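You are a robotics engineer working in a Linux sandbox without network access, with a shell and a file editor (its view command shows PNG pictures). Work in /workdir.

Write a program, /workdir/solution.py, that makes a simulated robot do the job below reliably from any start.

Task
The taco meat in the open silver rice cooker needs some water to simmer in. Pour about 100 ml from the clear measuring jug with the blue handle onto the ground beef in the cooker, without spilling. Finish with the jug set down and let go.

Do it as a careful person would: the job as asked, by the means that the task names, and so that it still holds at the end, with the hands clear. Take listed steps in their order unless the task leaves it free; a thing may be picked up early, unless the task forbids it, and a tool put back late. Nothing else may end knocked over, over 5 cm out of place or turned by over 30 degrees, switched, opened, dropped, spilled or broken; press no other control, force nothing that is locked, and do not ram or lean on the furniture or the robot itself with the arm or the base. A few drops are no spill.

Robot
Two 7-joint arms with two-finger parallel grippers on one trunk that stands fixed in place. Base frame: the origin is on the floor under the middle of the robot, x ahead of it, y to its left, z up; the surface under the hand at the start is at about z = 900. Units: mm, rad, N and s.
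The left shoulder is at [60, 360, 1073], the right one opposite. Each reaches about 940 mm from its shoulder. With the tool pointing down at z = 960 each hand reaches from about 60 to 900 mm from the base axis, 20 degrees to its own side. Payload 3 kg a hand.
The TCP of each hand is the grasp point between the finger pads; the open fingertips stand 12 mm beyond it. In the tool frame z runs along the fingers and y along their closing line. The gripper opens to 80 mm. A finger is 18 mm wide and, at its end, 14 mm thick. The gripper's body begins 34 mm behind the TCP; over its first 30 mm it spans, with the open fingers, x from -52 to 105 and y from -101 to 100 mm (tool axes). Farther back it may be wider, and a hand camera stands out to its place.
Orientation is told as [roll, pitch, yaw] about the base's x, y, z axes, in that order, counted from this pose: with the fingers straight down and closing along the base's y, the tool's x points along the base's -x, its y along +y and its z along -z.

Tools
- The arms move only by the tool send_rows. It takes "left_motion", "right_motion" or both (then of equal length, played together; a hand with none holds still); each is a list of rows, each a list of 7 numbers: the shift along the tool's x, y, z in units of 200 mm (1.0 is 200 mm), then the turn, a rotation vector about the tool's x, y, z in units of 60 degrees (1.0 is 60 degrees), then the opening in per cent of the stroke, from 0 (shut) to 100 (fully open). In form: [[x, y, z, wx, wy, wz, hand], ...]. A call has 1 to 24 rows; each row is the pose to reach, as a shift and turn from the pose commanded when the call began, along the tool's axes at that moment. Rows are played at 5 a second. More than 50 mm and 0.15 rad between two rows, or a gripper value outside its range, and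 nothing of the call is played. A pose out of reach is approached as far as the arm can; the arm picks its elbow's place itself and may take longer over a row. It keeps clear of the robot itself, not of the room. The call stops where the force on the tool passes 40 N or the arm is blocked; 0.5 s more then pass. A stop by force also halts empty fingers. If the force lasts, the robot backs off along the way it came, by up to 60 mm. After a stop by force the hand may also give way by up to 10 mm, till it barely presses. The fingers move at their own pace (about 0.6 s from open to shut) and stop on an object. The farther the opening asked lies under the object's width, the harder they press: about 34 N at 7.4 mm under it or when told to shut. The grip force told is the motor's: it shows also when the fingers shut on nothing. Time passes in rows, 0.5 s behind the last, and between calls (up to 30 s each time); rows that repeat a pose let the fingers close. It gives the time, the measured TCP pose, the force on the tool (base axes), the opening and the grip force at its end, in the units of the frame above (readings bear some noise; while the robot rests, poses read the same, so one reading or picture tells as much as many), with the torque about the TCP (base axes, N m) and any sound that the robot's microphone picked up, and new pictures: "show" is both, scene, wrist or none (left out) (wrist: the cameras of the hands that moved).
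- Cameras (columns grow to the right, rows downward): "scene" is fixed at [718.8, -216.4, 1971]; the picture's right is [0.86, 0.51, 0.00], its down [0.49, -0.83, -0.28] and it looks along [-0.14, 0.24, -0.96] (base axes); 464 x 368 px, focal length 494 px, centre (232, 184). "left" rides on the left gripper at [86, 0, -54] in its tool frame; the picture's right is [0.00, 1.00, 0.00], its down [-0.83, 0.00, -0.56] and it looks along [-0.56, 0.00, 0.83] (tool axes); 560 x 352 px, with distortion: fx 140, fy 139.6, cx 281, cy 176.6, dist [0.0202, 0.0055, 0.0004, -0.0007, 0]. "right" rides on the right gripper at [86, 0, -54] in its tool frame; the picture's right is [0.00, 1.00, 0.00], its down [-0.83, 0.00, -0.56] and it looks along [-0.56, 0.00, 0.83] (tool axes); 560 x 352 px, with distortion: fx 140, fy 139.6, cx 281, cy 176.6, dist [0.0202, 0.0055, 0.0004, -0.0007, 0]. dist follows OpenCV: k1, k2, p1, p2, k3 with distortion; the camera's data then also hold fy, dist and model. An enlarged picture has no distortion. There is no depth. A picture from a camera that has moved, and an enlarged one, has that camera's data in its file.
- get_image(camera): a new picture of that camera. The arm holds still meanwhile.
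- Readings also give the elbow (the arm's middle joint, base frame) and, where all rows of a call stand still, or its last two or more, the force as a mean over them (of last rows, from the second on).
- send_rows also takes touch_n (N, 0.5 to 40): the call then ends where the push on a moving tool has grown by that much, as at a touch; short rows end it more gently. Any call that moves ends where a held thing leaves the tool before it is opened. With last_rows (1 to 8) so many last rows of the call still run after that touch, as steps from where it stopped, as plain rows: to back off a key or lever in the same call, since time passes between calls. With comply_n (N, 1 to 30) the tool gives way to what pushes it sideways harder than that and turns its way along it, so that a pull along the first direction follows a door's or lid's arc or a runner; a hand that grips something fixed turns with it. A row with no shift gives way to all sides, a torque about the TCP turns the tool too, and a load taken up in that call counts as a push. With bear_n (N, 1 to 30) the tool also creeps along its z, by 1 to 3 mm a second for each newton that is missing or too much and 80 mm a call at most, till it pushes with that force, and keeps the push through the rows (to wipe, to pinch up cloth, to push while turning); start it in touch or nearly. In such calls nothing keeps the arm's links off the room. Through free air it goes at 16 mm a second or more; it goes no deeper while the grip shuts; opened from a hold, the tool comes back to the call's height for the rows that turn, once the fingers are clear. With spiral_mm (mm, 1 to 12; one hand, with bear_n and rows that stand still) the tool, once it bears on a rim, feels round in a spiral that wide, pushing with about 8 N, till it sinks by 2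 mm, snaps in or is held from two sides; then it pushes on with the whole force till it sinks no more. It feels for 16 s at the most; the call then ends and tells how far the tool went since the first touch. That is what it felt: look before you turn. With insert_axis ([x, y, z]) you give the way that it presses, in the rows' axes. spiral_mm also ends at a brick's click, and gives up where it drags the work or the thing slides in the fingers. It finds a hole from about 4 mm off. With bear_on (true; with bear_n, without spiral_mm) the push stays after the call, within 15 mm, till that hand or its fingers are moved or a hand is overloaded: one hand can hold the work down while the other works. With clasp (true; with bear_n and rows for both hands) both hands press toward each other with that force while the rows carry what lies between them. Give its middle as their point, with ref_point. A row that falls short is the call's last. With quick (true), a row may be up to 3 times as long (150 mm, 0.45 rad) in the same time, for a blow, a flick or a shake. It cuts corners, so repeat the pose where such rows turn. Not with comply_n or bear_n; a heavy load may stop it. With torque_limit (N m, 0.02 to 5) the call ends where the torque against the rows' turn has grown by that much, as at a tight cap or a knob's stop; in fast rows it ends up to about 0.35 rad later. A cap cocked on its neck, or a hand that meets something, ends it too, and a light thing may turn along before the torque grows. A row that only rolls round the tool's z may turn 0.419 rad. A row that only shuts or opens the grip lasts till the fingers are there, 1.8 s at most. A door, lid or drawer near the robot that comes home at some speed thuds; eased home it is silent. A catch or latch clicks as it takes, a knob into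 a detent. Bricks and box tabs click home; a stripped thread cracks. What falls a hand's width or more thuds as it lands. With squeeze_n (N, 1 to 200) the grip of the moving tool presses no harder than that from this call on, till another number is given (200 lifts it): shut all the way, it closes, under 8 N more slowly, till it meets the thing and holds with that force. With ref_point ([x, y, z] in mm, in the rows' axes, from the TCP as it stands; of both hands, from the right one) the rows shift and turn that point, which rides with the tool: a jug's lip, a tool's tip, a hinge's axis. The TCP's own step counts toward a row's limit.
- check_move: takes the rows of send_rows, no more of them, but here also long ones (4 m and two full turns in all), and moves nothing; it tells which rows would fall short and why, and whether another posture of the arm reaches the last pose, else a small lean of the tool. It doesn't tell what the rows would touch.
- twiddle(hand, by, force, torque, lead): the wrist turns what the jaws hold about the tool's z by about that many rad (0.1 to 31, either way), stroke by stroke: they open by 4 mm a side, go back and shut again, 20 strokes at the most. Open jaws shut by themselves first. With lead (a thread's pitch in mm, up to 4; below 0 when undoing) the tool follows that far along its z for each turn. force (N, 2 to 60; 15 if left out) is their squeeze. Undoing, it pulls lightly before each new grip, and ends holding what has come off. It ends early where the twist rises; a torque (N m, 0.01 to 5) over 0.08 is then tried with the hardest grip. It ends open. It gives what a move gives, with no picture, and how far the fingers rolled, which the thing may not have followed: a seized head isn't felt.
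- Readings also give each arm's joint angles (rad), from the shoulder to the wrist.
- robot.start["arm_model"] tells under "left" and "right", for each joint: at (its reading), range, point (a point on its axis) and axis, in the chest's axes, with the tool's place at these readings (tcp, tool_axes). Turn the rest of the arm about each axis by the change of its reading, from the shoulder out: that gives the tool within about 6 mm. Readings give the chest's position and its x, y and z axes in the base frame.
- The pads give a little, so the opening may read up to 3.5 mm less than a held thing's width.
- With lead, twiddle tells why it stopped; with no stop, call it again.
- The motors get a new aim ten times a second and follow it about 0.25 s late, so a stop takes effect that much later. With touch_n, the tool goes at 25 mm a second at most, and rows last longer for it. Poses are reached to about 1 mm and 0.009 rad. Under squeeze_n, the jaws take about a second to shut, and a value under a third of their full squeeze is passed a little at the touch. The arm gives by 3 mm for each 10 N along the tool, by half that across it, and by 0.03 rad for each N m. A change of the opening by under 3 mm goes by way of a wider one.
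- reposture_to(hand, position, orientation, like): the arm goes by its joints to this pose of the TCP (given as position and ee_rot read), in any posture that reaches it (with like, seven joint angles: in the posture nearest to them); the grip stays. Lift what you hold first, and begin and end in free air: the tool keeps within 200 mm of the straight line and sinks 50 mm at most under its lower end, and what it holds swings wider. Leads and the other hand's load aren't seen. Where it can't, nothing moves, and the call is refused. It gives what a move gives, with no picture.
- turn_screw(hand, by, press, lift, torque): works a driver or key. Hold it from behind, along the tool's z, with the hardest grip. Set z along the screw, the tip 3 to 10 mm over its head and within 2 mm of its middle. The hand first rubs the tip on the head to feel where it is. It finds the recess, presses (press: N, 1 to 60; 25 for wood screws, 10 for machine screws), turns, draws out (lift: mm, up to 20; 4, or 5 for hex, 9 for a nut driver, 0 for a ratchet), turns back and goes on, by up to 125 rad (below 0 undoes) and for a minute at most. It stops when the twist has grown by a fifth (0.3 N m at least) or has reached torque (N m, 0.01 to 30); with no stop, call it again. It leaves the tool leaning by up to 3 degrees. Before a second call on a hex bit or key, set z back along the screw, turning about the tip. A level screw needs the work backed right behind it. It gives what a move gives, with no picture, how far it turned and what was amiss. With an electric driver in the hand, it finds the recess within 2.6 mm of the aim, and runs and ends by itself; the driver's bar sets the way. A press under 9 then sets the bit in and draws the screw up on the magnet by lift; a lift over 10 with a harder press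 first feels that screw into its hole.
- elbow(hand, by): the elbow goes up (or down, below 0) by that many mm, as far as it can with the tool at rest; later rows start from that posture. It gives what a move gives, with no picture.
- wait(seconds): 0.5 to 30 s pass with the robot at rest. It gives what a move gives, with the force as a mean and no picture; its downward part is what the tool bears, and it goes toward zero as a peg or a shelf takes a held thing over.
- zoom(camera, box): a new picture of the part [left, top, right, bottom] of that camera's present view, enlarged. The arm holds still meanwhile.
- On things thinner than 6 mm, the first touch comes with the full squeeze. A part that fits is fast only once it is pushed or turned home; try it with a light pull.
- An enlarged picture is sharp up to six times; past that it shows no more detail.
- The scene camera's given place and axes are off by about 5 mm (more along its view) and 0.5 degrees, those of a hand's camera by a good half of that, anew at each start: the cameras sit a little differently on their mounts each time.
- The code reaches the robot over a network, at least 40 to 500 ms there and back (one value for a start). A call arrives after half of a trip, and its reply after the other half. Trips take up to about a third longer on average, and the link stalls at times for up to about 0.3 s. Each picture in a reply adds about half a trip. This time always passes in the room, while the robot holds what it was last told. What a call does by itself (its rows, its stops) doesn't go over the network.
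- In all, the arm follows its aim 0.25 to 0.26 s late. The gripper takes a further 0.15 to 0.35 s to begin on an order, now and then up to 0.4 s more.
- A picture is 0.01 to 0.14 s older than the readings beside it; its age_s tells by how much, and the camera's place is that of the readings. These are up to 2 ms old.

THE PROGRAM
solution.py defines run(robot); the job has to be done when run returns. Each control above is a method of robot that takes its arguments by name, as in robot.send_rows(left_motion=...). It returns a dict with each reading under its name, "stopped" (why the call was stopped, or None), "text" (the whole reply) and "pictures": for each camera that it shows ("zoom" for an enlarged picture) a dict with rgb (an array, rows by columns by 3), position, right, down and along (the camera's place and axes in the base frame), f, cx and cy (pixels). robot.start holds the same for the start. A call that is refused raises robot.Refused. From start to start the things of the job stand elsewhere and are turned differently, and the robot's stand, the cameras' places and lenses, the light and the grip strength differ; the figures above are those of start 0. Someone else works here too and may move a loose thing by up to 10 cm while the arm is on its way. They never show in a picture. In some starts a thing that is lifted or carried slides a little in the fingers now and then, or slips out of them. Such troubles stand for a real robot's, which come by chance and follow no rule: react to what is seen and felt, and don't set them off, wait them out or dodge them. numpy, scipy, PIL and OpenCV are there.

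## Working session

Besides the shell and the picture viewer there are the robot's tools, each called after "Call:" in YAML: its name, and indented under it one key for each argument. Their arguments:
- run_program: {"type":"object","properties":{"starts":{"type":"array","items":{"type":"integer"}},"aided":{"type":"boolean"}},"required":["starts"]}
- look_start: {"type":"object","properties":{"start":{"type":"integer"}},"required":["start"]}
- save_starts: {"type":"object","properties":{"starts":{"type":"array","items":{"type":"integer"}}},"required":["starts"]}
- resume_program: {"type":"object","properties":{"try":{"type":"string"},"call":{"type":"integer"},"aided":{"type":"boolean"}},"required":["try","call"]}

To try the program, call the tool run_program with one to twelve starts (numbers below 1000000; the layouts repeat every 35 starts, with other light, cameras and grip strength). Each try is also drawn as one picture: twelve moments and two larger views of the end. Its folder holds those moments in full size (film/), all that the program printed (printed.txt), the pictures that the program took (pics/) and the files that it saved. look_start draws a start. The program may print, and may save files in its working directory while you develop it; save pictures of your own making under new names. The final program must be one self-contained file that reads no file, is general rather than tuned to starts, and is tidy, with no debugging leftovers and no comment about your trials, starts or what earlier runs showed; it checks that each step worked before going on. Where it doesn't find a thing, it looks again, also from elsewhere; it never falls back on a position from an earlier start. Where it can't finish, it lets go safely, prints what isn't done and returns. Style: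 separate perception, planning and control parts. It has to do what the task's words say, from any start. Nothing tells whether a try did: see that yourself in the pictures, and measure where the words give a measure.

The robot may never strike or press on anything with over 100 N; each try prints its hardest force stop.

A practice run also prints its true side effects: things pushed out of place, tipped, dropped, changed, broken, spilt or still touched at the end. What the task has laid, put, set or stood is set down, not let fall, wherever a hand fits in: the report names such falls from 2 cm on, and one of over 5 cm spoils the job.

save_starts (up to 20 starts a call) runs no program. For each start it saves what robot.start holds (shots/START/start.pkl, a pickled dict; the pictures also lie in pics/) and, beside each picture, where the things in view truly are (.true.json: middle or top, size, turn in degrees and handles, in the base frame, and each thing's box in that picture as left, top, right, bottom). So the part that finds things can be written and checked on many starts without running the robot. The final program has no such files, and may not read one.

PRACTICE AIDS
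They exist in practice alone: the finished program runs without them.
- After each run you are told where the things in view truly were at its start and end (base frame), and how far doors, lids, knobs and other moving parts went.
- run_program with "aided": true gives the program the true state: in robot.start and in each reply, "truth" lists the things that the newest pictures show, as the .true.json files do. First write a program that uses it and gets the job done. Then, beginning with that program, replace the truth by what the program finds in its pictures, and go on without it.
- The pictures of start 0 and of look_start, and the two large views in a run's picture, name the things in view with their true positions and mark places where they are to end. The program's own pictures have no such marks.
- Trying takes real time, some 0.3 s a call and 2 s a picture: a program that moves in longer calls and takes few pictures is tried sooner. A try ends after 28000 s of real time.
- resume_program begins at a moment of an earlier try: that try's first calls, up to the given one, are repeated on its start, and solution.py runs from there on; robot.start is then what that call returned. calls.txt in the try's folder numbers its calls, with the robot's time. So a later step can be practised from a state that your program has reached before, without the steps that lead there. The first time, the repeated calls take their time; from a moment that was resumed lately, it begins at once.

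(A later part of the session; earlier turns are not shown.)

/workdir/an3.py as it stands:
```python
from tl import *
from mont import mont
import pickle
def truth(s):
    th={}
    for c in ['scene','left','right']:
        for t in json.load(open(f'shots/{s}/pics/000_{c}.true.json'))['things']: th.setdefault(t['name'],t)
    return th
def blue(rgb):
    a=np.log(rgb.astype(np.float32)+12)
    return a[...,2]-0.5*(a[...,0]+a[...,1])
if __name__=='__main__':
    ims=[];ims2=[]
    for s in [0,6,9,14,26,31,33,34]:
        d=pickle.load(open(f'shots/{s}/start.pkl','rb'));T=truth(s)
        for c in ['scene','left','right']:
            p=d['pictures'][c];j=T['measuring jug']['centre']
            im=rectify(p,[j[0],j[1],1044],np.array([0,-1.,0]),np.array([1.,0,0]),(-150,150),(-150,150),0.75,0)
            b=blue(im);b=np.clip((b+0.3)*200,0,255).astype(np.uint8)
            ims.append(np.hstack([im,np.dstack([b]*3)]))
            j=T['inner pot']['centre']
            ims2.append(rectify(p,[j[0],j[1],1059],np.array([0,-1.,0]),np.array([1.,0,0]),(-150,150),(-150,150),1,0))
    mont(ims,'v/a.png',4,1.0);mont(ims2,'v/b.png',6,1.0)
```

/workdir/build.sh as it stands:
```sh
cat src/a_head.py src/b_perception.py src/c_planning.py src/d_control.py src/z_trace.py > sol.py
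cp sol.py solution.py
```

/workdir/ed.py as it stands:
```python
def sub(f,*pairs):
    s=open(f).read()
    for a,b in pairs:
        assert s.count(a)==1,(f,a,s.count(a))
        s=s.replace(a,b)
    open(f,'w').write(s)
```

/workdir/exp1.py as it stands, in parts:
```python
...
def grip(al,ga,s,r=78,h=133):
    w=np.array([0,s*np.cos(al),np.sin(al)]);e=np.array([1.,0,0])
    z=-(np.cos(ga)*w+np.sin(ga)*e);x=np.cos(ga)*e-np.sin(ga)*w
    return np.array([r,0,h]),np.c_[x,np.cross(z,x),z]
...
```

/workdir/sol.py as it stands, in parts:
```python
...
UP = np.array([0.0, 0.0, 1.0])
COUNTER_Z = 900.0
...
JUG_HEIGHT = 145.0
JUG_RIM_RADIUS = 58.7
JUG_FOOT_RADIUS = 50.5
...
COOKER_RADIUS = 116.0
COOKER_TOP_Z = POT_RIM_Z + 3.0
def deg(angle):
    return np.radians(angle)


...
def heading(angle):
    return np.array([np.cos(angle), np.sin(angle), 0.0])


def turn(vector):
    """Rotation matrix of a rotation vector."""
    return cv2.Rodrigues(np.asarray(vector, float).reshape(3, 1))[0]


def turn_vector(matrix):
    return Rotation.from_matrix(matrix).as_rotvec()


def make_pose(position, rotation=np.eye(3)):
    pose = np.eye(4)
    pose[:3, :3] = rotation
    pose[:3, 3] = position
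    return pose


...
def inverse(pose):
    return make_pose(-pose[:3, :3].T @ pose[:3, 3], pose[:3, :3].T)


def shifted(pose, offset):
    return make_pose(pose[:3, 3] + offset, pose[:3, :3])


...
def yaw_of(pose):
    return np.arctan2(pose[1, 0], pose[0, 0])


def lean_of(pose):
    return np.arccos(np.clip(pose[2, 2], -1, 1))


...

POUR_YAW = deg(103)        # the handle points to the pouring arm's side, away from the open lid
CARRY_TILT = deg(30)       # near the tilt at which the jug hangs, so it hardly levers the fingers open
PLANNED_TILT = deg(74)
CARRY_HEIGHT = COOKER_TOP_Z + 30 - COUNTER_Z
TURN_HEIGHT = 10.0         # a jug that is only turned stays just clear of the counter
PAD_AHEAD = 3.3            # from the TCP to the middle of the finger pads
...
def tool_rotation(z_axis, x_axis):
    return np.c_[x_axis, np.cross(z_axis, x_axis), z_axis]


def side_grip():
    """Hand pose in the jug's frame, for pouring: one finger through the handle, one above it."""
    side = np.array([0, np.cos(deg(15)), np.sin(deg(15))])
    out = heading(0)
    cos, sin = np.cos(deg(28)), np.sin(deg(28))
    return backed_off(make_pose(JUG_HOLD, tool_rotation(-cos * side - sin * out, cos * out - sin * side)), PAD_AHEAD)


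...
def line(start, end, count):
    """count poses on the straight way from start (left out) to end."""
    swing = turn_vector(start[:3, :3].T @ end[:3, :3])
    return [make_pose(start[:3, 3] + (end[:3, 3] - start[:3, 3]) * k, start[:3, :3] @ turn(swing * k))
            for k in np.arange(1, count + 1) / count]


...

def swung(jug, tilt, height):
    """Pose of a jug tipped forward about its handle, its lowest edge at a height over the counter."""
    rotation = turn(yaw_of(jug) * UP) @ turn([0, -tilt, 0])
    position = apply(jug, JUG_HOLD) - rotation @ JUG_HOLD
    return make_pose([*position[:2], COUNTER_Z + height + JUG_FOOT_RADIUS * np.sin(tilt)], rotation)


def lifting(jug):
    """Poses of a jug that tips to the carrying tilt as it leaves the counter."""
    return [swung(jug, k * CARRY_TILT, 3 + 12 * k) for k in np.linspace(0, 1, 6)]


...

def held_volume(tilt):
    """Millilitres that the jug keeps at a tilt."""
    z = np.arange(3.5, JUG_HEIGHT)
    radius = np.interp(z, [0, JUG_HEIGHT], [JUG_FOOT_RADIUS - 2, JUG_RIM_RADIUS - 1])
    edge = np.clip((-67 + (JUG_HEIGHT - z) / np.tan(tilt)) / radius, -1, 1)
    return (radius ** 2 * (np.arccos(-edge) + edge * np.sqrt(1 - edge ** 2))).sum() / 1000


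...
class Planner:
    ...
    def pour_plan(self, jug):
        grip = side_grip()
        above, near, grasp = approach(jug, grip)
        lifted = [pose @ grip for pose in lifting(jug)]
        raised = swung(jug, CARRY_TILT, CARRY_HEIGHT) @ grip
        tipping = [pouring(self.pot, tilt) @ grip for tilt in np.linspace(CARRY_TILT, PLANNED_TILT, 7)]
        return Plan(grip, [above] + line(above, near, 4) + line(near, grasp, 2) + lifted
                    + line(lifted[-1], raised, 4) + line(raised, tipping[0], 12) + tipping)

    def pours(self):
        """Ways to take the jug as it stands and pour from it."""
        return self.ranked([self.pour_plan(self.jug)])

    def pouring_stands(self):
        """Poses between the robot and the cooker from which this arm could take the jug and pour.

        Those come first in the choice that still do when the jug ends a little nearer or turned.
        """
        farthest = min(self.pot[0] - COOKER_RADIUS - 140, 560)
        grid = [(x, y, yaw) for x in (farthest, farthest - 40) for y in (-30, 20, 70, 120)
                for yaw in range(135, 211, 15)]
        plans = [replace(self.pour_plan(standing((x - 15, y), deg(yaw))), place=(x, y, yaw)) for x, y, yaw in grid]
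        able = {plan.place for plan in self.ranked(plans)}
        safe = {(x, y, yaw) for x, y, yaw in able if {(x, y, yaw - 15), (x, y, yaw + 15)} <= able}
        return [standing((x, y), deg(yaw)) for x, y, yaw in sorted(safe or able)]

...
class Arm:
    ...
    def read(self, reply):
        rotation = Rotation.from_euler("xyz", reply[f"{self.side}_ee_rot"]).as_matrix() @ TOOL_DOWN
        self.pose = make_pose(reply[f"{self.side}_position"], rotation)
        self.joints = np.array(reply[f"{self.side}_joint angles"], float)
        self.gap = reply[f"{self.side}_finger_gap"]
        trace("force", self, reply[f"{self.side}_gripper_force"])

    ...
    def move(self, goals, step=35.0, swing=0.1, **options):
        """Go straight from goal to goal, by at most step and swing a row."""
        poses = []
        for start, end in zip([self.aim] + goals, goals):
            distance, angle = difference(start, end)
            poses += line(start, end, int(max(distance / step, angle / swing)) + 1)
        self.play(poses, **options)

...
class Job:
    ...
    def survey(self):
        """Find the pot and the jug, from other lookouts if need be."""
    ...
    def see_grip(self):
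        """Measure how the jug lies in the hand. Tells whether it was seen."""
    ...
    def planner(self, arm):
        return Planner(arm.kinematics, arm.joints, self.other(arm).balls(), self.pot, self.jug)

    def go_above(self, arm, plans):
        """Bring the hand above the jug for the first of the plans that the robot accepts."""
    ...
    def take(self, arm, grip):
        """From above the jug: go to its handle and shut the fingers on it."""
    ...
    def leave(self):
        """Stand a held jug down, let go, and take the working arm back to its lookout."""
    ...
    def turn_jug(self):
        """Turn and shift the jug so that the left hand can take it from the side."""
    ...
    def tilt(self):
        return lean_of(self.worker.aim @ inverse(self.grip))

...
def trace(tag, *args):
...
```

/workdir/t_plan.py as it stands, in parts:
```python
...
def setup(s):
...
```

```bash
cd /workdir && cat > rep2.py <<'EOF'
import sys,re,numpy as np
num=lambda s:[float(x) for x in re.findall(r'-?\d+\.?\d*(?:e-?\d+)?',s)]
for d in sys.argv[1:]:
    out=[];on=False
    for l in open(f'runs/{d}/trace.txt'):
        w=l.split()
        if len(w)<3: continue
        if w[2]=='pour': on=True;out.append('POUR')
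        if w[2]=='turn': on=False
        if on and w[2]=='see_grip':
            g=num(l.split(' G ')[1].split('TRUE')[0]);p=num(l.split('ypr')[1])[1]
            out.append(f'{w[1][1:].split(".")[0]}s@{-p:.0f}:y{g[1]:.1f},{g[3]:.0f},{g[5]:.0f}')
        if on and w[2] in('full','poured','SETBACK'): out.append(w[2])
    print(d,' '.join(out[:22]))
EOF
python3 rep2.py 024_start{6,9,14,18,24,28,5,21,13,16,26,2} 012_start{6,25} 016_start{5,22,25}
```

```text
024_start6 POUR 69s@32:y2.8,1,2 74s@30:y5.1,1,3 full 112s@31:y9.7,3,5 118s@62:y9.5,3,5 145s@63:y9.8,3,5 173s@64:y9.7,3,5 200s@64:y9.6,3,5 poured 268s@35:y13.7,6,7 272s@30:y13.7,6,7 278s@13:y13.8,15,9
024_start9 POUR 63s@32:y2.0,-1,-1 66s@28:y5.4,0,-1 full 104s@31:y13.2,4,3 109s@60:y16.0,1,2 SETBACK SETBACK 117s@64:y16.0,1,2 121s@40:y16.0,1,2 SETBACK 124s@-2:y16.0,1,2 127s@48:y16.0,1,2 SETBACK 130s@2:y16.0,1,2 133s@27:y16.0,1,2 SETBACK 136s@14:y16.0,1,2 139s@24:y16.0,1,2 SETBACK 142s@-2:y16.0,1,2 145s@26:y16.0,1,2
024_start14 POUR 72s@31:y6.0,1,1 76s@30:y5.8,1,1 full 114s@31:y12.1,4,3 119s@61:y12.0,4,3 146s@62:y11.9,4,3 173s@63:y11.1,3,3 200s@64:y11.1,3,3 poured 266s@32:y14.6,3,5 269s@30:y14.8,3,5 275s@11:y15.0,5,5
024_start18 POUR 62s@31:y3.2,-1,-0 66s@30:y3.2,-1,-0 full 104s@30:y2.6,-1,-0 109s@62:y2.0,-1,-1 136s@63:y1.9,-1,-1 162s@64:y1.9,-1,-1 poured 228s@31:y7.5,0,1 232s@30:y7.8,0,1 238s@9:y7.5,0,1
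024_start24 POUR 78s@32:y3.3,-1,-0 82s@30:y7.5,-1,1 full 120s@30:y7.6,-0,1 126s@62:y6.4,-0,1 152s@63:y6.2,-0,1 179s@64:y6.6,-0,1 poured 245s@31:y8.0,-1,1 248s@30:y7.5,-1,1 254s@9:y7.5,-1,1
024_start28 POUR 65s@31:y2.3,-0,0 70s@30:y3.1,-0,0 full 110s@30:y3.3,1,1 116s@62:y3.4,2,2 144s@63:y3.3,2,2 172s@63:y3.9,2,2 poured 241s@31:y6.9,2,3 245s@30:y7.2,2,3 251s@9:y6.6,2,3
024_start5 POUR 26s@31:y2.6,-1,-0 30s@31:y2.8,-1,-0 full 68s@30:y6.2,-0,1 74s@61:y6.2,-1,1 101s@63:y6.0,-1,1 127s@63:y6.4,-0,1 poured 194s@31:y6.1,-1,1 198s@30:y6.6,-1,1 204s@9:y6.9,-1,1
024_start21 POUR 22s@27:y0.4,-1,-2 26s@32:y2.1,-0,-0 full 65s@31:y0.5,0,-0 69s@62:y0.7,-0,-0 95s@63:y0.5,-0,-0 121s@64:y0.6,-0,-0 poured 188s@32:y1.3,-0,-0 191s@29:y1.5,-0,-1 196s@9:y1.5,0,-1
024_start13 POUR 63s@31:y1.4,-3,-1 67s@30:y1.1,-3,-1 full 105s@30:y0.8,-3,-1 110s@62:y0.6,-3,-1 137s@64:y0.4,-3,-1 poured 202s@31:y1.2,-3,-2 206s@30:y1.6,-3,-2 211s@9:y1.2,-3,-2
024_start16 POUR 23s@31:y2.1,-2,-1 27s@30:y3.0,-2,-1 full 66s@30:y1.8,-2,-2 71s@62:y1.4,-2,-2 97s@63:y0.5,-2,-2 123s@64:y0.0,-2,-2 poured 190s@30:y2.6,-2,-2 193s@30:y2.1,-2,-2 198s@9:y2.4,-3,-2
024_start26 POUR 71s@32:y2.5,-2,-1 76s@30:y2.4,-2,-1 full 115s@30:y3.5,-2,-1 121s@61:y2.5,-2,-1 149s@63:y2.7,-2,-1 177s@64:y3.0,-3,-2 205s@64:y2.8,-3,-2 poured 273s@31:y2.1,-3,-2 277s@30:y2.0,-3,-2 283s@9:y2.9,-3,-2
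024_start2 POUR 28s@28:y3.3,-0,0 33s@33:y3.2,-1,-0 full 75s@30:y3.2,-0,-0 82s@62:y2.2,-0,-0 111s@63:y2.2,-0,-0 poured 184s@30:y3.5,-1,-0 189s@28:y2.6,-1,-0 195s@11:y3.3,-1,-0
012_start6 POUR 137s@4:y-0.6,-1,-1 141s@0:y0.1,-1,-1 full 180s@28:y3.2,4,4 187s@60:y8.1,-0,3 215s@62:y8.4,-0,3 242s@63:y7.4,0,3 poured 314s@5:y10.4,5,7
012_start25 POUR 24s@5:y-0.1,-2,-1 28s@-1:y1.2,5,-1 full 69s@30:y4.0,7,2 75s@62:y8.5,7,3 101s@64:y8.6,7,3 128s@64:y8.8,7,3 poured 202s@5:y11.7,8,5 SETBACK SETBACK SETBACK SETBACK SETBACK SETBACK SETBACK SETBACK SETBACK SETBACK SETBACK
016_start5 POUR 64s@2:y-1.1,-1,0 68s@4:y-1.4,3,2 full 107s@26:y-0.7,6,4 113s@61:y-0.9,6,4 141s@63:y-1.4,6,4 168s@64:y-1.3,6,4 195s@64:y-2.0,6,4 poured 268s@4:y-1.6,5,0
016_start22 POUR 59s@1:y0.0,0,-1 62s@1:y-0.1,0,-1 full 102s@30:y-0.1,1,1 107s@61:y-0.1,-1,-0 134s@63:y-0.8,-1,-0 161s@64:y-0.3,-1,-0 poured 232s@3:y0.8,3,-1
016_start25 POUR 65s@7:y-0.3,-4,-2 69s@-3:y0.5,2,1 full 108s@29:y-0.5,4,1 114s@62:y-1.0,4,1 140s@64:y-0.5,4,1 167s@64:y-0.7,4,1 poured 240s@3:y0.6,5,-0
```

```bash
cd /workdir && cat > x_slope.py <<'EOF'

def run(robot):
    np.set_printoptions(precision=1,suppress=True,linewidth=200)
    job=Job(robot);trace("start",job);arm=job.left
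    def fetch():
        while True:
            try:
                job.leave();job.survey()
                plans=job.planner(arm).pours()
                if not plans: job.turn_jug(); continue
                plan=job.go_above(arm,plans);job.take(arm,plan.grip)
                arm.move([pose @ plan.grip for pose in lifting(job.jug)], step=6, swing=0.04)
                return
            except Setback as e: print('sb',e)
    def g():
        job.see_grip();rel=job.planned_grip@inverse(job.grip)
        e=Rotation.from_matrix(rel[:3,:3]).as_euler('ZYX',degrees=True)
        return '(%.0f %.1f|%.0f %.0f %.0f|%.1f)'%(*job.grip[:2,3],*e,arm.gap)
    for slope in SLOPES:
        fetch()
        base=arm.aim;z=base[:3,2];az=np.arctan2(z[1],z[0])
        zt=heading(az)*np.cos(deg(slope))-UP*np.sin(deg(slope))
        R=tool_rotation(zt,heading(az+np.pi/2))
        R=R@turn([0,0,1e-9]); best=min((R@turn([0,0,s*deg(27)]) for s in(-1,1)),key=lambda r:np.linalg.norm(turn_vector(r.T@base[:3,:3])))
        p=make_pose(base[:3,3]+[15,0,25],best);out=[g()]
        try:
            arm.move([shifted(base,25*UP),p],step=15,swing=0.04);out.append(f'lean{np.degrees(job.tilt()):.0f}'+g())
            for k in range(8):
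                arm.move([shifted(p,[0,-70,40]),p],step=15);out.append(g())
                if not -5<job.grip[1,3]<8 or job.tilt()>deg(45): break
            arm.move([shifted(base,25*UP)],step=15,swing=0.04)
        except Setback as e: out.append(str(e)[:60])
        print('slope',slope,' '.join(out))
    job.leave()
SLOPES=[0,-10,25,0,-10]
EOF
cat sol.py x_slope.py > solution.py
```

```text
(no output)
```

Call:
run_program:
  starts: [9,6,14]
  aided: true

```text
start 9: the program ran to its end; ended at 487 s after 454 calls; force stops 0; side effects: none; picture: runs/025_start9/film.png
truly, at the start (base frame, mm): measuring jug middle [406.0, 105.0, 973.0], turned 106.0 degrees; inner pot middle [825.0, -32.0, 998.0], turned -124.0 degrees
truly, at the end (base frame, mm): measuring jug middle [444.0, 160.0, 973.0], turned 142.0 degrees; inner pot middle [825.0, -32.0, 998.0], turned -124.0 degrees
truly, parts that move: lid release button slides from 0 (shut) to 4 (open) mm: -0 at the start, -0 to -0 on the way, -0 at the end
slope 0 (73 2.0|-1 -1 -0|12.4) lean37(73 1.8|-1 -1 1|12.4) (73 1.9|-1 -1 3|12.4) (73 2.1|-1 -1 10|12.4) (73 1.7|-1 -1 10|12.4) (73 2.1|-1 -1 10|12.4) (73 2.0|-1 -1 10|12.4) (73 2.0|-1 -1 10|12.4) (73 1.6|-1 -1 10|12.4) (73 1.9|-1 -1 10|12.4)
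slope -10 (75 1.5|-2 -4 -1|13.2) lean44(75 1.1|-13 -0 15|13.3) (75 0.5|-14 0 17|12.9) (75 0.5|-14 0 17|12.9) (74 0.7|-14 0 17|12.9) (74 0.0|-14 0 17|12.9) (74 -1.4|-18 2 20|12.0) (74 -1.2|-19 1 19|11.9) (75 -1.1|-19 1 19|11.9) (74 -1.0|-19 1 19|11.9)
slope 25 (75 2.4|-1 -5 -0|13.9) lean40(76 2.9|-1 -6 0|13.9) (74 4.1|-1 -2 1|12.7) (74 4.2|-1 -2 1|12.6) (74 4.0|-2 -2 1|12.6) (74 3.8|-1 -1 1|12.6) (74 4.3|-1 -2 1|12.6) (74 6.9|-2 -1 3|12.6) (70 5.9|-1 2 3|12.6) (71 6.2|-1 2 3|12.6)
slope 0 (73 1.7|-1 -1 -0|12.4) lean37(74 1.3|-1 -1 6|12.4) (73 0.8|-1 -1 6|12.4) (73 1.3|-1 -1 6|12.4) (76 0.7|-2 -3 14|12.3) (75 0.4|-3 -3 15|12.3) (76 0.8|-3 -3 15|12.3) (75 0.8|-3 -3 15|12.3) (73 -0.1|-2 -1 20|12.3) (73 -1.1|-2 -1 20|12.3)
slope -10 (73 2.4|-1 -1 -0|12.3) lean42(74 2.8|-2 -2 8|12.3) (74 2.8|-3 -1 11|12.3) (74 2.8|-3 -1 11|12.3) (73 2.7|-3 -1 11|12.3) (74 2.5|-3 -1 11|12.3) (74 2.6|-3 -1 11|12.3) (70 -3.5|-6 -1 13|12.3) (70 -3.4|-6 -1 13|12.3) (71 -3.5|-6 -1 13|12.3)

start 6: the program ran to its end; ended at 600 s after 482 calls; force stops 1, the hardest at 40 N; side effects: none; picture: runs/025_start6/film.png
truly, at the start (base frame, mm): measuring jug middle [348.0, 142.0, 973.0], turned 39.0 degrees; inner pot middle [775.0, 68.0, 998.0], turned -125.0 degrees; lid release button middle [685.0, 130.0, 1028.0], slid to -0.0 (shut 0.0, open 4.0); orange air fryer heat dial middle [874.0, 308.0, 1167.0], turned to 0.0 degrees (shut 0.0, open 240.0)
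truly, at the end (base frame, mm): measuring jug middle [433.0, 113.0, 973.0], turned 165.0 degrees; inner pot middle [775.0, 68.0, 998.0], turned -125.0 degrees; black air fryer plug middle [540.0, -538.0, 1062.0], turned 180.0 degrees
truly, parts that move: lid release button slides from 0 (shut) to 4 (open) mm: -0 at the start, -0 to -0 on the way, -0 at the end; orange air fryer heat dial turns from 0 (shut) to 240 (open) degrees: 0 at the start, 0 to 0 on the way, 0 at the end; cook button slides from 0 (shut) to 2 (open) mm: -0 at the start, -0 to -0 on the way, -0 at the end; orange air fryer timer dial turns from 0 (shut) to 240 (open) degrees: 0 at the start, 0 to 0 on the way, 0 at the end
slope 0 (74 2.3|-0 -1 -0|12.1) lean37(74 3.7|-0 -1 7|12.1) (74 3.8|-1 -1 8|12.1) (74 4.0|-1 -1 8|12.1) (74 3.7|-1 -1 8|12.1) (74 3.4|-1 -1 8|12.1) (74 3.7|-1 -1 9|12.1) (74 3.6|-2 -1 9|12.1) (74 3.5|-2 -1 9|12.1) (73 3.7|-2 -1 9|12.1)
slope -10 (73 2.8|-1 -1 0|12.2) lean41(73 4.3|-3 -0 16|12.3) (73 4.5|-4 -0 17|12.4) (74 4.2|-11 2 24|12.4) (74 4.1|-11 1 25|12.4) (74 3.6|-11 1 24|12.4) (75 3.2|-14 2 26|12.3) (74 2.6|-19 3 26|12.3) (74 2.9|-19 3 26|11.9) (75 2.1|-22 4 25|11.9)
slope 25 (75 2.2|-1 -1 -0|12.3) lean36(74 1.5|-1 -1 -0|12.3) (77 6.0|-1 -1 2|12.1) (77 5.9|-1 -1 2|12.1) (79 10.7|-1 -1 4|12.0)
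slope 0 (75 2.2|-0 -1 -0|12.3) lean37(75 3.0|-1 -1 5|12.3) (76 3.1|-1 -1 6|12.3) (76 3.9|-2 -1 8|12.3) (75 3.3|-2 -1 8|12.3) (75 3.3|-2 -1 9|12.3) (75 3.6|-2 -1 9|12.3) (76 4.2|-6 -0 17|12.2) (76 4.4|-9 0 19|12.2) (75 6.8|-18 3 17|12.2)
sb the left arm: stopped in row 4 (left hand): the force on the tool passed its limit at 40 N (the readings are from after the stop); the commanded pose is now the measured one
slope -10 (75 3.0|-0 -1 -0|12.2) lean42(78 6.1|-2 -2 14|12.2) (77 6.8|-5 -1 18|12.1) (77 7.3|-5 -1 18|12.1) (76 6.5|-5 -1 19|12.1) (76 6.3|-12 1 24|12.1) (77 6.0|-12 1 24|12.1) (77 6.3|-12 1 24|12.1) (76 6.0|-17 3 25|12.1) (76 6.4|-17 3 25|12.1)

start 14: the program ran to its end; ended at 531 s after 465 calls; force stops 0; side effects: none; picture: runs/025_start14/film.png
truly, at the start (base frame, mm): measuring jug middle [488.0, 36.0, 973.0], turned 10.0 degrees; inner pot middle [775.0, 18.0, 998.0], turned -124.0 degrees; orange air fryer heat dial middle [874.0, 258.0, 1167.0], turned to 0.0 degrees (shut 0.0, open 240.0); lid release button middle [685.0, 80.0, 1028.0], slid to -0.0 (shut 0.0, open 4.0); orange air fryer timer dial middle [903.0, 134.0, 1167.0], turned to 0.0 degrees (shut 0.0, open 240.0); potato wedge bag middle [708.0, 271.0, 920.0]
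truly, at the end (base frame, mm): measuring jug middle [438.0, 105.0, 973.0], turned 133.0 degrees; inner pot middle [775.0, 18.0, 998.0], turned -124.0 degrees
truly, parts that move: orange air fryer heat dial turns from 0 (shut) to 240 (open) degrees: 0 at the start, 0 to 0 on the way, 0 at the end; lid release button slides from 0 (shut) to 4 (open) mm: -0 at the start, -0 to -0 on the way, -0 at the end; orange air fryer timer dial turns from 0 (shut) to 240 (open) degrees: 0 at the start, 0 to 0 on the way, 0 at the end; rice cooker lid turns from 0 (shut) to 91 (open) degrees: 91 at the start, 91 to 91 on the way, 91 at the end; cook button slides from 0 (shut) to 2 (open) mm: -0 at the start, -0 to -0 on the way, -0 at the end; warm button slides from 0 (shut) to 2 (open) mm: -0 at the start, -0 to -0 on the way, -0 at the end
slope 0 (73 2.2|-3 -2 -2|12.5) lean40(75 3.0|-4 -2 0|12.6) (75 3.2|-6 -1 4|12.7) (74 2.6|-6 -1 4|12.7) (74 2.7|-6 -1 5|12.7) (74 3.2|-7 -1 6|12.7) (74 3.1|-7 -1 6|12.6) (74 3.0|-8 -1 7|12.6) (74 3.2|-8 -1 7|12.6) (74 2.6|-8 -0 8|12.6)
slope -10 (74 2.1|0 -5 1|13.0) lean42(74 1.7|-9 -2 13|13.0) (75 2.2|-11 -1 14|12.9) (73 1.4|-19 4 19|12.2) (73 1.7|-20 4 22|12.2) (73 1.5|-20 4 22|12.2) (73 1.0|-20 4 22|12.2) (73 1.4|-20 4 22|12.2) (73 1.0|-20 4 22|12.2) (73 1.1|-20 4 22|12.2)
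slope 25 (74 1.1|-2 -5 -3|13.5) lean39(74 1.0|-2 -5 -3|13.5) (74 1.3|-2 -5 -3|13.5) (74 1.0|-2 -5 -3|13.5) (73 1.0|-2 -5 -3|13.5) (74 1.1|-2 -5 -3|13.5) (73 1.2|-2 -5 -3|13.5) (73 5.3|-4 -0 -1|12.2) (73 6.5|-4 -0 -1|12.0) (73 6.2|-4 -0 -1|12.0)
slope 0 (73 3.8|2 -2 1|12.2) lean37(73 5.0|2 -2 2|12.2) (73 4.7|2 -2 2|12.2) (73 4.6|2 -2 2|12.2) (73 5.0|2 -2 2|12.2) (73 4.9|0 -1 9|12.2) (73 5.2|0 -1 9|12.2) (73 5.3|0 -1 9|12.2) (74 5.8|-2 -1 13|12.2) (74 6.2|-2 -1 13|12.2)
slope -10 (73 1.8|-2 -2 -2|12.7) lean44(73 2.9|-7 1 9|12.2) (74 2.6|-7 0 10|12.3) (73 3.2|-11 2 15|12.2) (73 3.0|-11 2 16|12.2) (72 2.7|-11 2 16|12.2) (73 2.3|-17 3 21|12.2) (72 1.6|-21 4 21|12.2) (73 1.6|-20 4 23|12.3) (73 1.3|-20 4 23|12.3)
```

```bash
cd /workdir && cp -r src src_v2 && cat > e1.py <<'EOF'
from ed import sub
s=open('src/c_planning.py').read()
a=s.index('def swung(');b=s.index('def held_volume(')
s=s[:a]+'''def level_hold(grip, bearing, tilt):
    """Rotation of a jug tipped about the fingers, which point along a bearing and never downward.

    The handle can't run off the fingertips then.
    """
    x, y, z = grip[2, :3]
    share = (np.cos(tilt) - z * np.sin(FINGERS_RISE)) / (np.hypot(x, y) * np.cos(FINGERS_RISE))
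    roll = np.arctan2(x, y) + np.arccos(np.clip(share, -1, 1))
    fingers = np.cos(FINGERS_RISE) * heading(bearing) + np.sin(FINGERS_RISE) * UP
    return tool_rotation(fingers, heading(bearing + np.pi / 2)) @ turn([0, 0, roll]) @ grip[:3, :3].T


def hovering(grasp, grip, rotation, height):
    """Hand pose straight above a grasp, for a jug with that rotation and its lowest edge at that height."""
    offset = rotation @ grip[:3, 3]
    z = COUNTER_Z + height + JUG_FOOT_RADIUS * np.sin(lean_of(rotation)) + offset[2]
    return make_pose([*grasp[:2, 3], z], rotation @ grip[:3, :3])


def carrying(grasp, grip, height):
    """Hand pose that holds the jug at the carrying tilt above the place where it was taken."""
    return hovering(grasp, grip, level_hold(grip, np.arctan2(grasp[1, 2], grasp[0, 2]), CARRY_TILT), height)


def swinging(grasp, grip, heights):
    """Hand poses from the grasp's rotation to the carrying tilt, with the jug's edge at these heights."""
    hands = [grasp] + line(grasp, carrying(grasp, grip, 0), len(heights) - 1)
    return [hovering(grasp, grip, hand[:3, :3] @ grip[:3, :3].T, height) for hand, height in zip(hands, heights)]


def pouring(pot, grip, tilt):
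    """Hand pose at a tilt: the jug's lip over the pot's middle, as low as the cooker's edge allows."""
    short = 22.0
    slope = np.clip(deg(94) - tilt, 0, deg(85))
    rise = min((COOKER_RADIUS - short) * np.tan(slope), JUG_HEIGHT * np.sin(slope))
    rotation = level_hold(grip, POUR_BEARING, tilt)
    toward = heading(np.arctan2(rotation[1, 2], rotation[0, 2]))
    lip = np.r_[pot[:2], COOKER_TOP_Z + 18 + rise] - short * toward
    rim_middle = lip - JUG_RIM_RADIUS * (np.cos(tilt) * toward - np.sin(tilt) * UP)
    return make_pose(rim_middle - JUG_HEIGHT * rotation[:, 2], rotation) @ grip


'''+s[b:]
open('src/c_planning.py','w').write(s)
sub('src/c_planning.py',
("""POUR_YAW = deg(103)        # the handle points to the pouring arm's side, away from the open lid
""","""POUR_BEARING = deg(13)     # of the fingers: the jug is then on the left arm's side, away from the open lid
FINGERS_RISE = deg(3)
GRIP_DIP = deg(6)
GRIP_SKEW = deg(14)
"""),
("np.cos(deg(15)), np.sin(deg(15))])","np.cos(GRIP_DIP), np.sin(GRIP_DIP)])"),
("np.cos(deg(28)), np.sin(deg(28))","np.cos(GRIP_SKEW), np.sin(GRIP_SKEW)"),
("""        lifted = [pose @ grip for pose in lifting(jug)]
        raised = swung(jug, CARRY_TILT, CARRY_HEIGHT) @ grip
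        tipping = [pouring(self.pot, tilt) @ grip for tilt""","""        lifted = swinging(grasp, grip, LIFT_HEIGHTS)
        raised = carrying(grasp, grip, CARRY_HEIGHT)
        tipping = [pouring(self.pot, grip, tilt) for tilt"""),
("""TURN_HEIGHT = ""","""LIFT_HEIGHTS = np.linspace(3, 15, 6)
TURN_HEIGHT = """),
("for yaw in range(135, 211, 15)]","for yaw in range(105, 211, 15)]"),
)
EOF
python3 e1.py && sh build.sh && cat > t_c.py <<'EOF'
from t_plan import *
import sol
for s in (0,1,7):
  jug,pot,K,Q,P=setup(s);print('pot',pot)
  for e,a,b in ((6,14,13),(10,14,13),(6,14,0),(6,14,-10),(0,14,13),(15,14,13)):
    sol.GRIP_DIP,sol.GRIP_SKEW,sol.POUR_BEARING=deg(e),deg(a),deg(b)
    st=P('left',jug).pouring_stands()
    print(e,a,b,len(st),' '.join(f'{p[0,3]:.0f}/{p[1,3]:.0f}/{np.degrees(yaw_of(p))%360:.0f}' for p in st)[:230])
EOF
python3 t_c.py
```

```text
pot [ 775.   18. 1059.]
6 14 13 21 479/70/165 479/70/180 479/120/165 479/120/180 479/120/195 519/-30/120 519/-30/135 519/20/120 519/20/135 519/20/150 519/20/165 519/70/120 519/70/135 519/70/150 519/70/165 519/70/180 519/120/135 519/120/150 519/120/165 519/120/180 5
10 14 13 23 479/-30/120 479/-30/135 479/70/165 479/70/180 479/120/165 479/120/180 479/120/195 519/-30/120 519/-30/135 519/20/120 519/20/135 519/20/150 519/20/165 519/70/120 519/70/135 519/70/150 519/70/165 519/70/180 519/120/135 519/120/150 5
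6 14 0 21 479/70/165 479/70/180 479/120/165 479/120/180 479/120/195 519/-30/120 519/-30/135 519/20/120 519/20/135 519/20/150 519/20/165 519/70/120 519/70/135 519/70/150 519/70/165 519/70/180 519/120/135 519/120/150 519/120/165 519/120/180 5
6 14 -10 5 479/70/180 519/70/180 519/120/150 519/120/165 519/120/180
0 14 13 20 479/70/165 479/70/180 479/120/165 479/120/180 479/120/195 519/-30/120 519/-30/135 519/20/120 519/20/135 519/20/150 519/70/120 519/70/135 519/70/150 519/70/165 519/70/180 519/120/135 519/120/150 519/120/165 519/120/180 519/120/195
15 14 13 30 479/-30/120 479/-30/135 479/20/120 479/20/135 479/20/150 479/20/165 479/70/135 479/70/150 479/70/165 479/70/180 479/120/150 479/120/165 479/120/180 479/120/195 519/-30/120 519/-30/135 519/20/120 519/20/135 519/20/150 519/20/165 51
pot [ 825.   18. 1059.]
6 14 13 33 520/-30/120 520/-30/135 520/20/120 520/20/135 520/20/150 520/20/165 520/70/120 520/70/135 520/70/150 520/70/165 520/70/180 520/120/135 520/120/150 520/120/165 520/120/180 520/120/195 560/-30/120 560/-30/135 560/20/120 560/20/135 5
10 14 13 33 520/-30/120 520/-30/135 520/20/120 520/20/135 520/20/150 520/20/165 520/70/120 520/70/135 520/70/150 520/70/165 520/70/180 520/120/135 520/120/150 520/120/165 520/120/180 520/120/195 560/-30/120 560/-30/135 560/-30/150 560/20/120 
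6 14 0 33 520/-30/120 520/-30/135 520/20/120 520/20/135 520/20/150 520/20/165 520/70/120 520/70/135 520/70/150 520/70/165 520/70/180 520/120/135 520/120/150 520/120/165 520/120/180 520/120/195 560/-30/120 560/-30/135 560/20/120 560/20/135 5
6 14 -10 28 520/-30/120 520/-30/135 520/20/165 520/70/120 520/70/135 520/70/150 520/70/165 520/70/180 520/120/135 520/120/150 520/120/165 520/120/180 520/120/195 560/-30/120 560/-30/135 560/20/120 560/20/135 560/20/150 560/20/165 560/70/120 5
0 14 13 32 520/-30/120 520/-30/135 520/20/120 520/20/135 520/20/150 520/70/120 520/70/135 520/70/150 520/70/165 520/70/180 520/120/135 520/120/150 520/120/165 520/120/180 520/120/195 560/-30/120 560/-30/135 560/20/120 560/20/135 560/20/150 5
15 14 13 34 520/-30/120 520/-30/135 520/20/120 520/20/135 520/20/150 520/20/165 520/70/120 520/70/135 520/70/150 520/70/165 520/70/180 520/120/135 520/120/150 520/120/165 520/120/180 520/120/195 560/-30/120 560/-30/135 560/-30/150 560/20/120 
pot [ 875.  -32. 1059.]
6 14 13 33 520/-30/120 520/-30/135 520/20/120 520/20/135 520/20/150 520/20/165 520/70/120 520/70/135 520/70/150 520/70/165 520/70/180 520/120/135 520/120/150 520/120/165 520/120/180 520/120/195 560/-30/120 560/-30/135 560/20/120 560/20/135 5
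10 14 13 33 520/-30/120 520/-30/135 520/20/120 520/20/135 520/20/150 520/20/165 520/70/120 520/70/135 520/70/150 520/70/165 520/70/180 520/120/135 520/120/150 520/120/165 520/120/180 520/120/195 560/-30/120 560/-30/135 560/-30/150 560/20/120 
6 14 0 33 520/-30/120 520/-30/135 520/20/120 520/20/135 520/20/150 520/20/165 520/70/120 520/70/135 520/70/150 520/70/165 520/70/180 520/120/135 520/120/150 520/120/165 520/120/180 520/120/195 560/-30/120 560/-30/135 560/20/120 560/20/135 5
6 14 -10 33 520/-30/120 520/-30/135 520/20/120 520/20/135 520/20/150 520/20/165 520/70/120 520/70/135 520/70/150 520/70/165 520/70/180 520/120/135 520/120/150 520/120/165 520/120/180 520/120/195 560/-30/120 560/-30/135 560/20/120 560/20/135 5
0 14 13 32 520/-30/120 520/-30/135 520/20/120 520/20/135 520/20/150 520/70/120 520/70/135 520/70/150 520/70/165 520/70/180 520/120/135 520/120/150 520/120/165 520/120/180 520/120/195 560/-30/120 560/-30/135 560/20/120 560/20/135 560/20/150 5
15 14 13 34 520/-30/120 520/-30/135 520/20/120 520/20/135 520/20/150 520/20/165 520/70/120 520/70/135 520/70/150 520/70/165 520/70/180 520/120/135 520/120/150 520/120/165 520/120/180 520/120/195 560/-30/120 560/-30/135 560/-30/150 560/20/120 
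```

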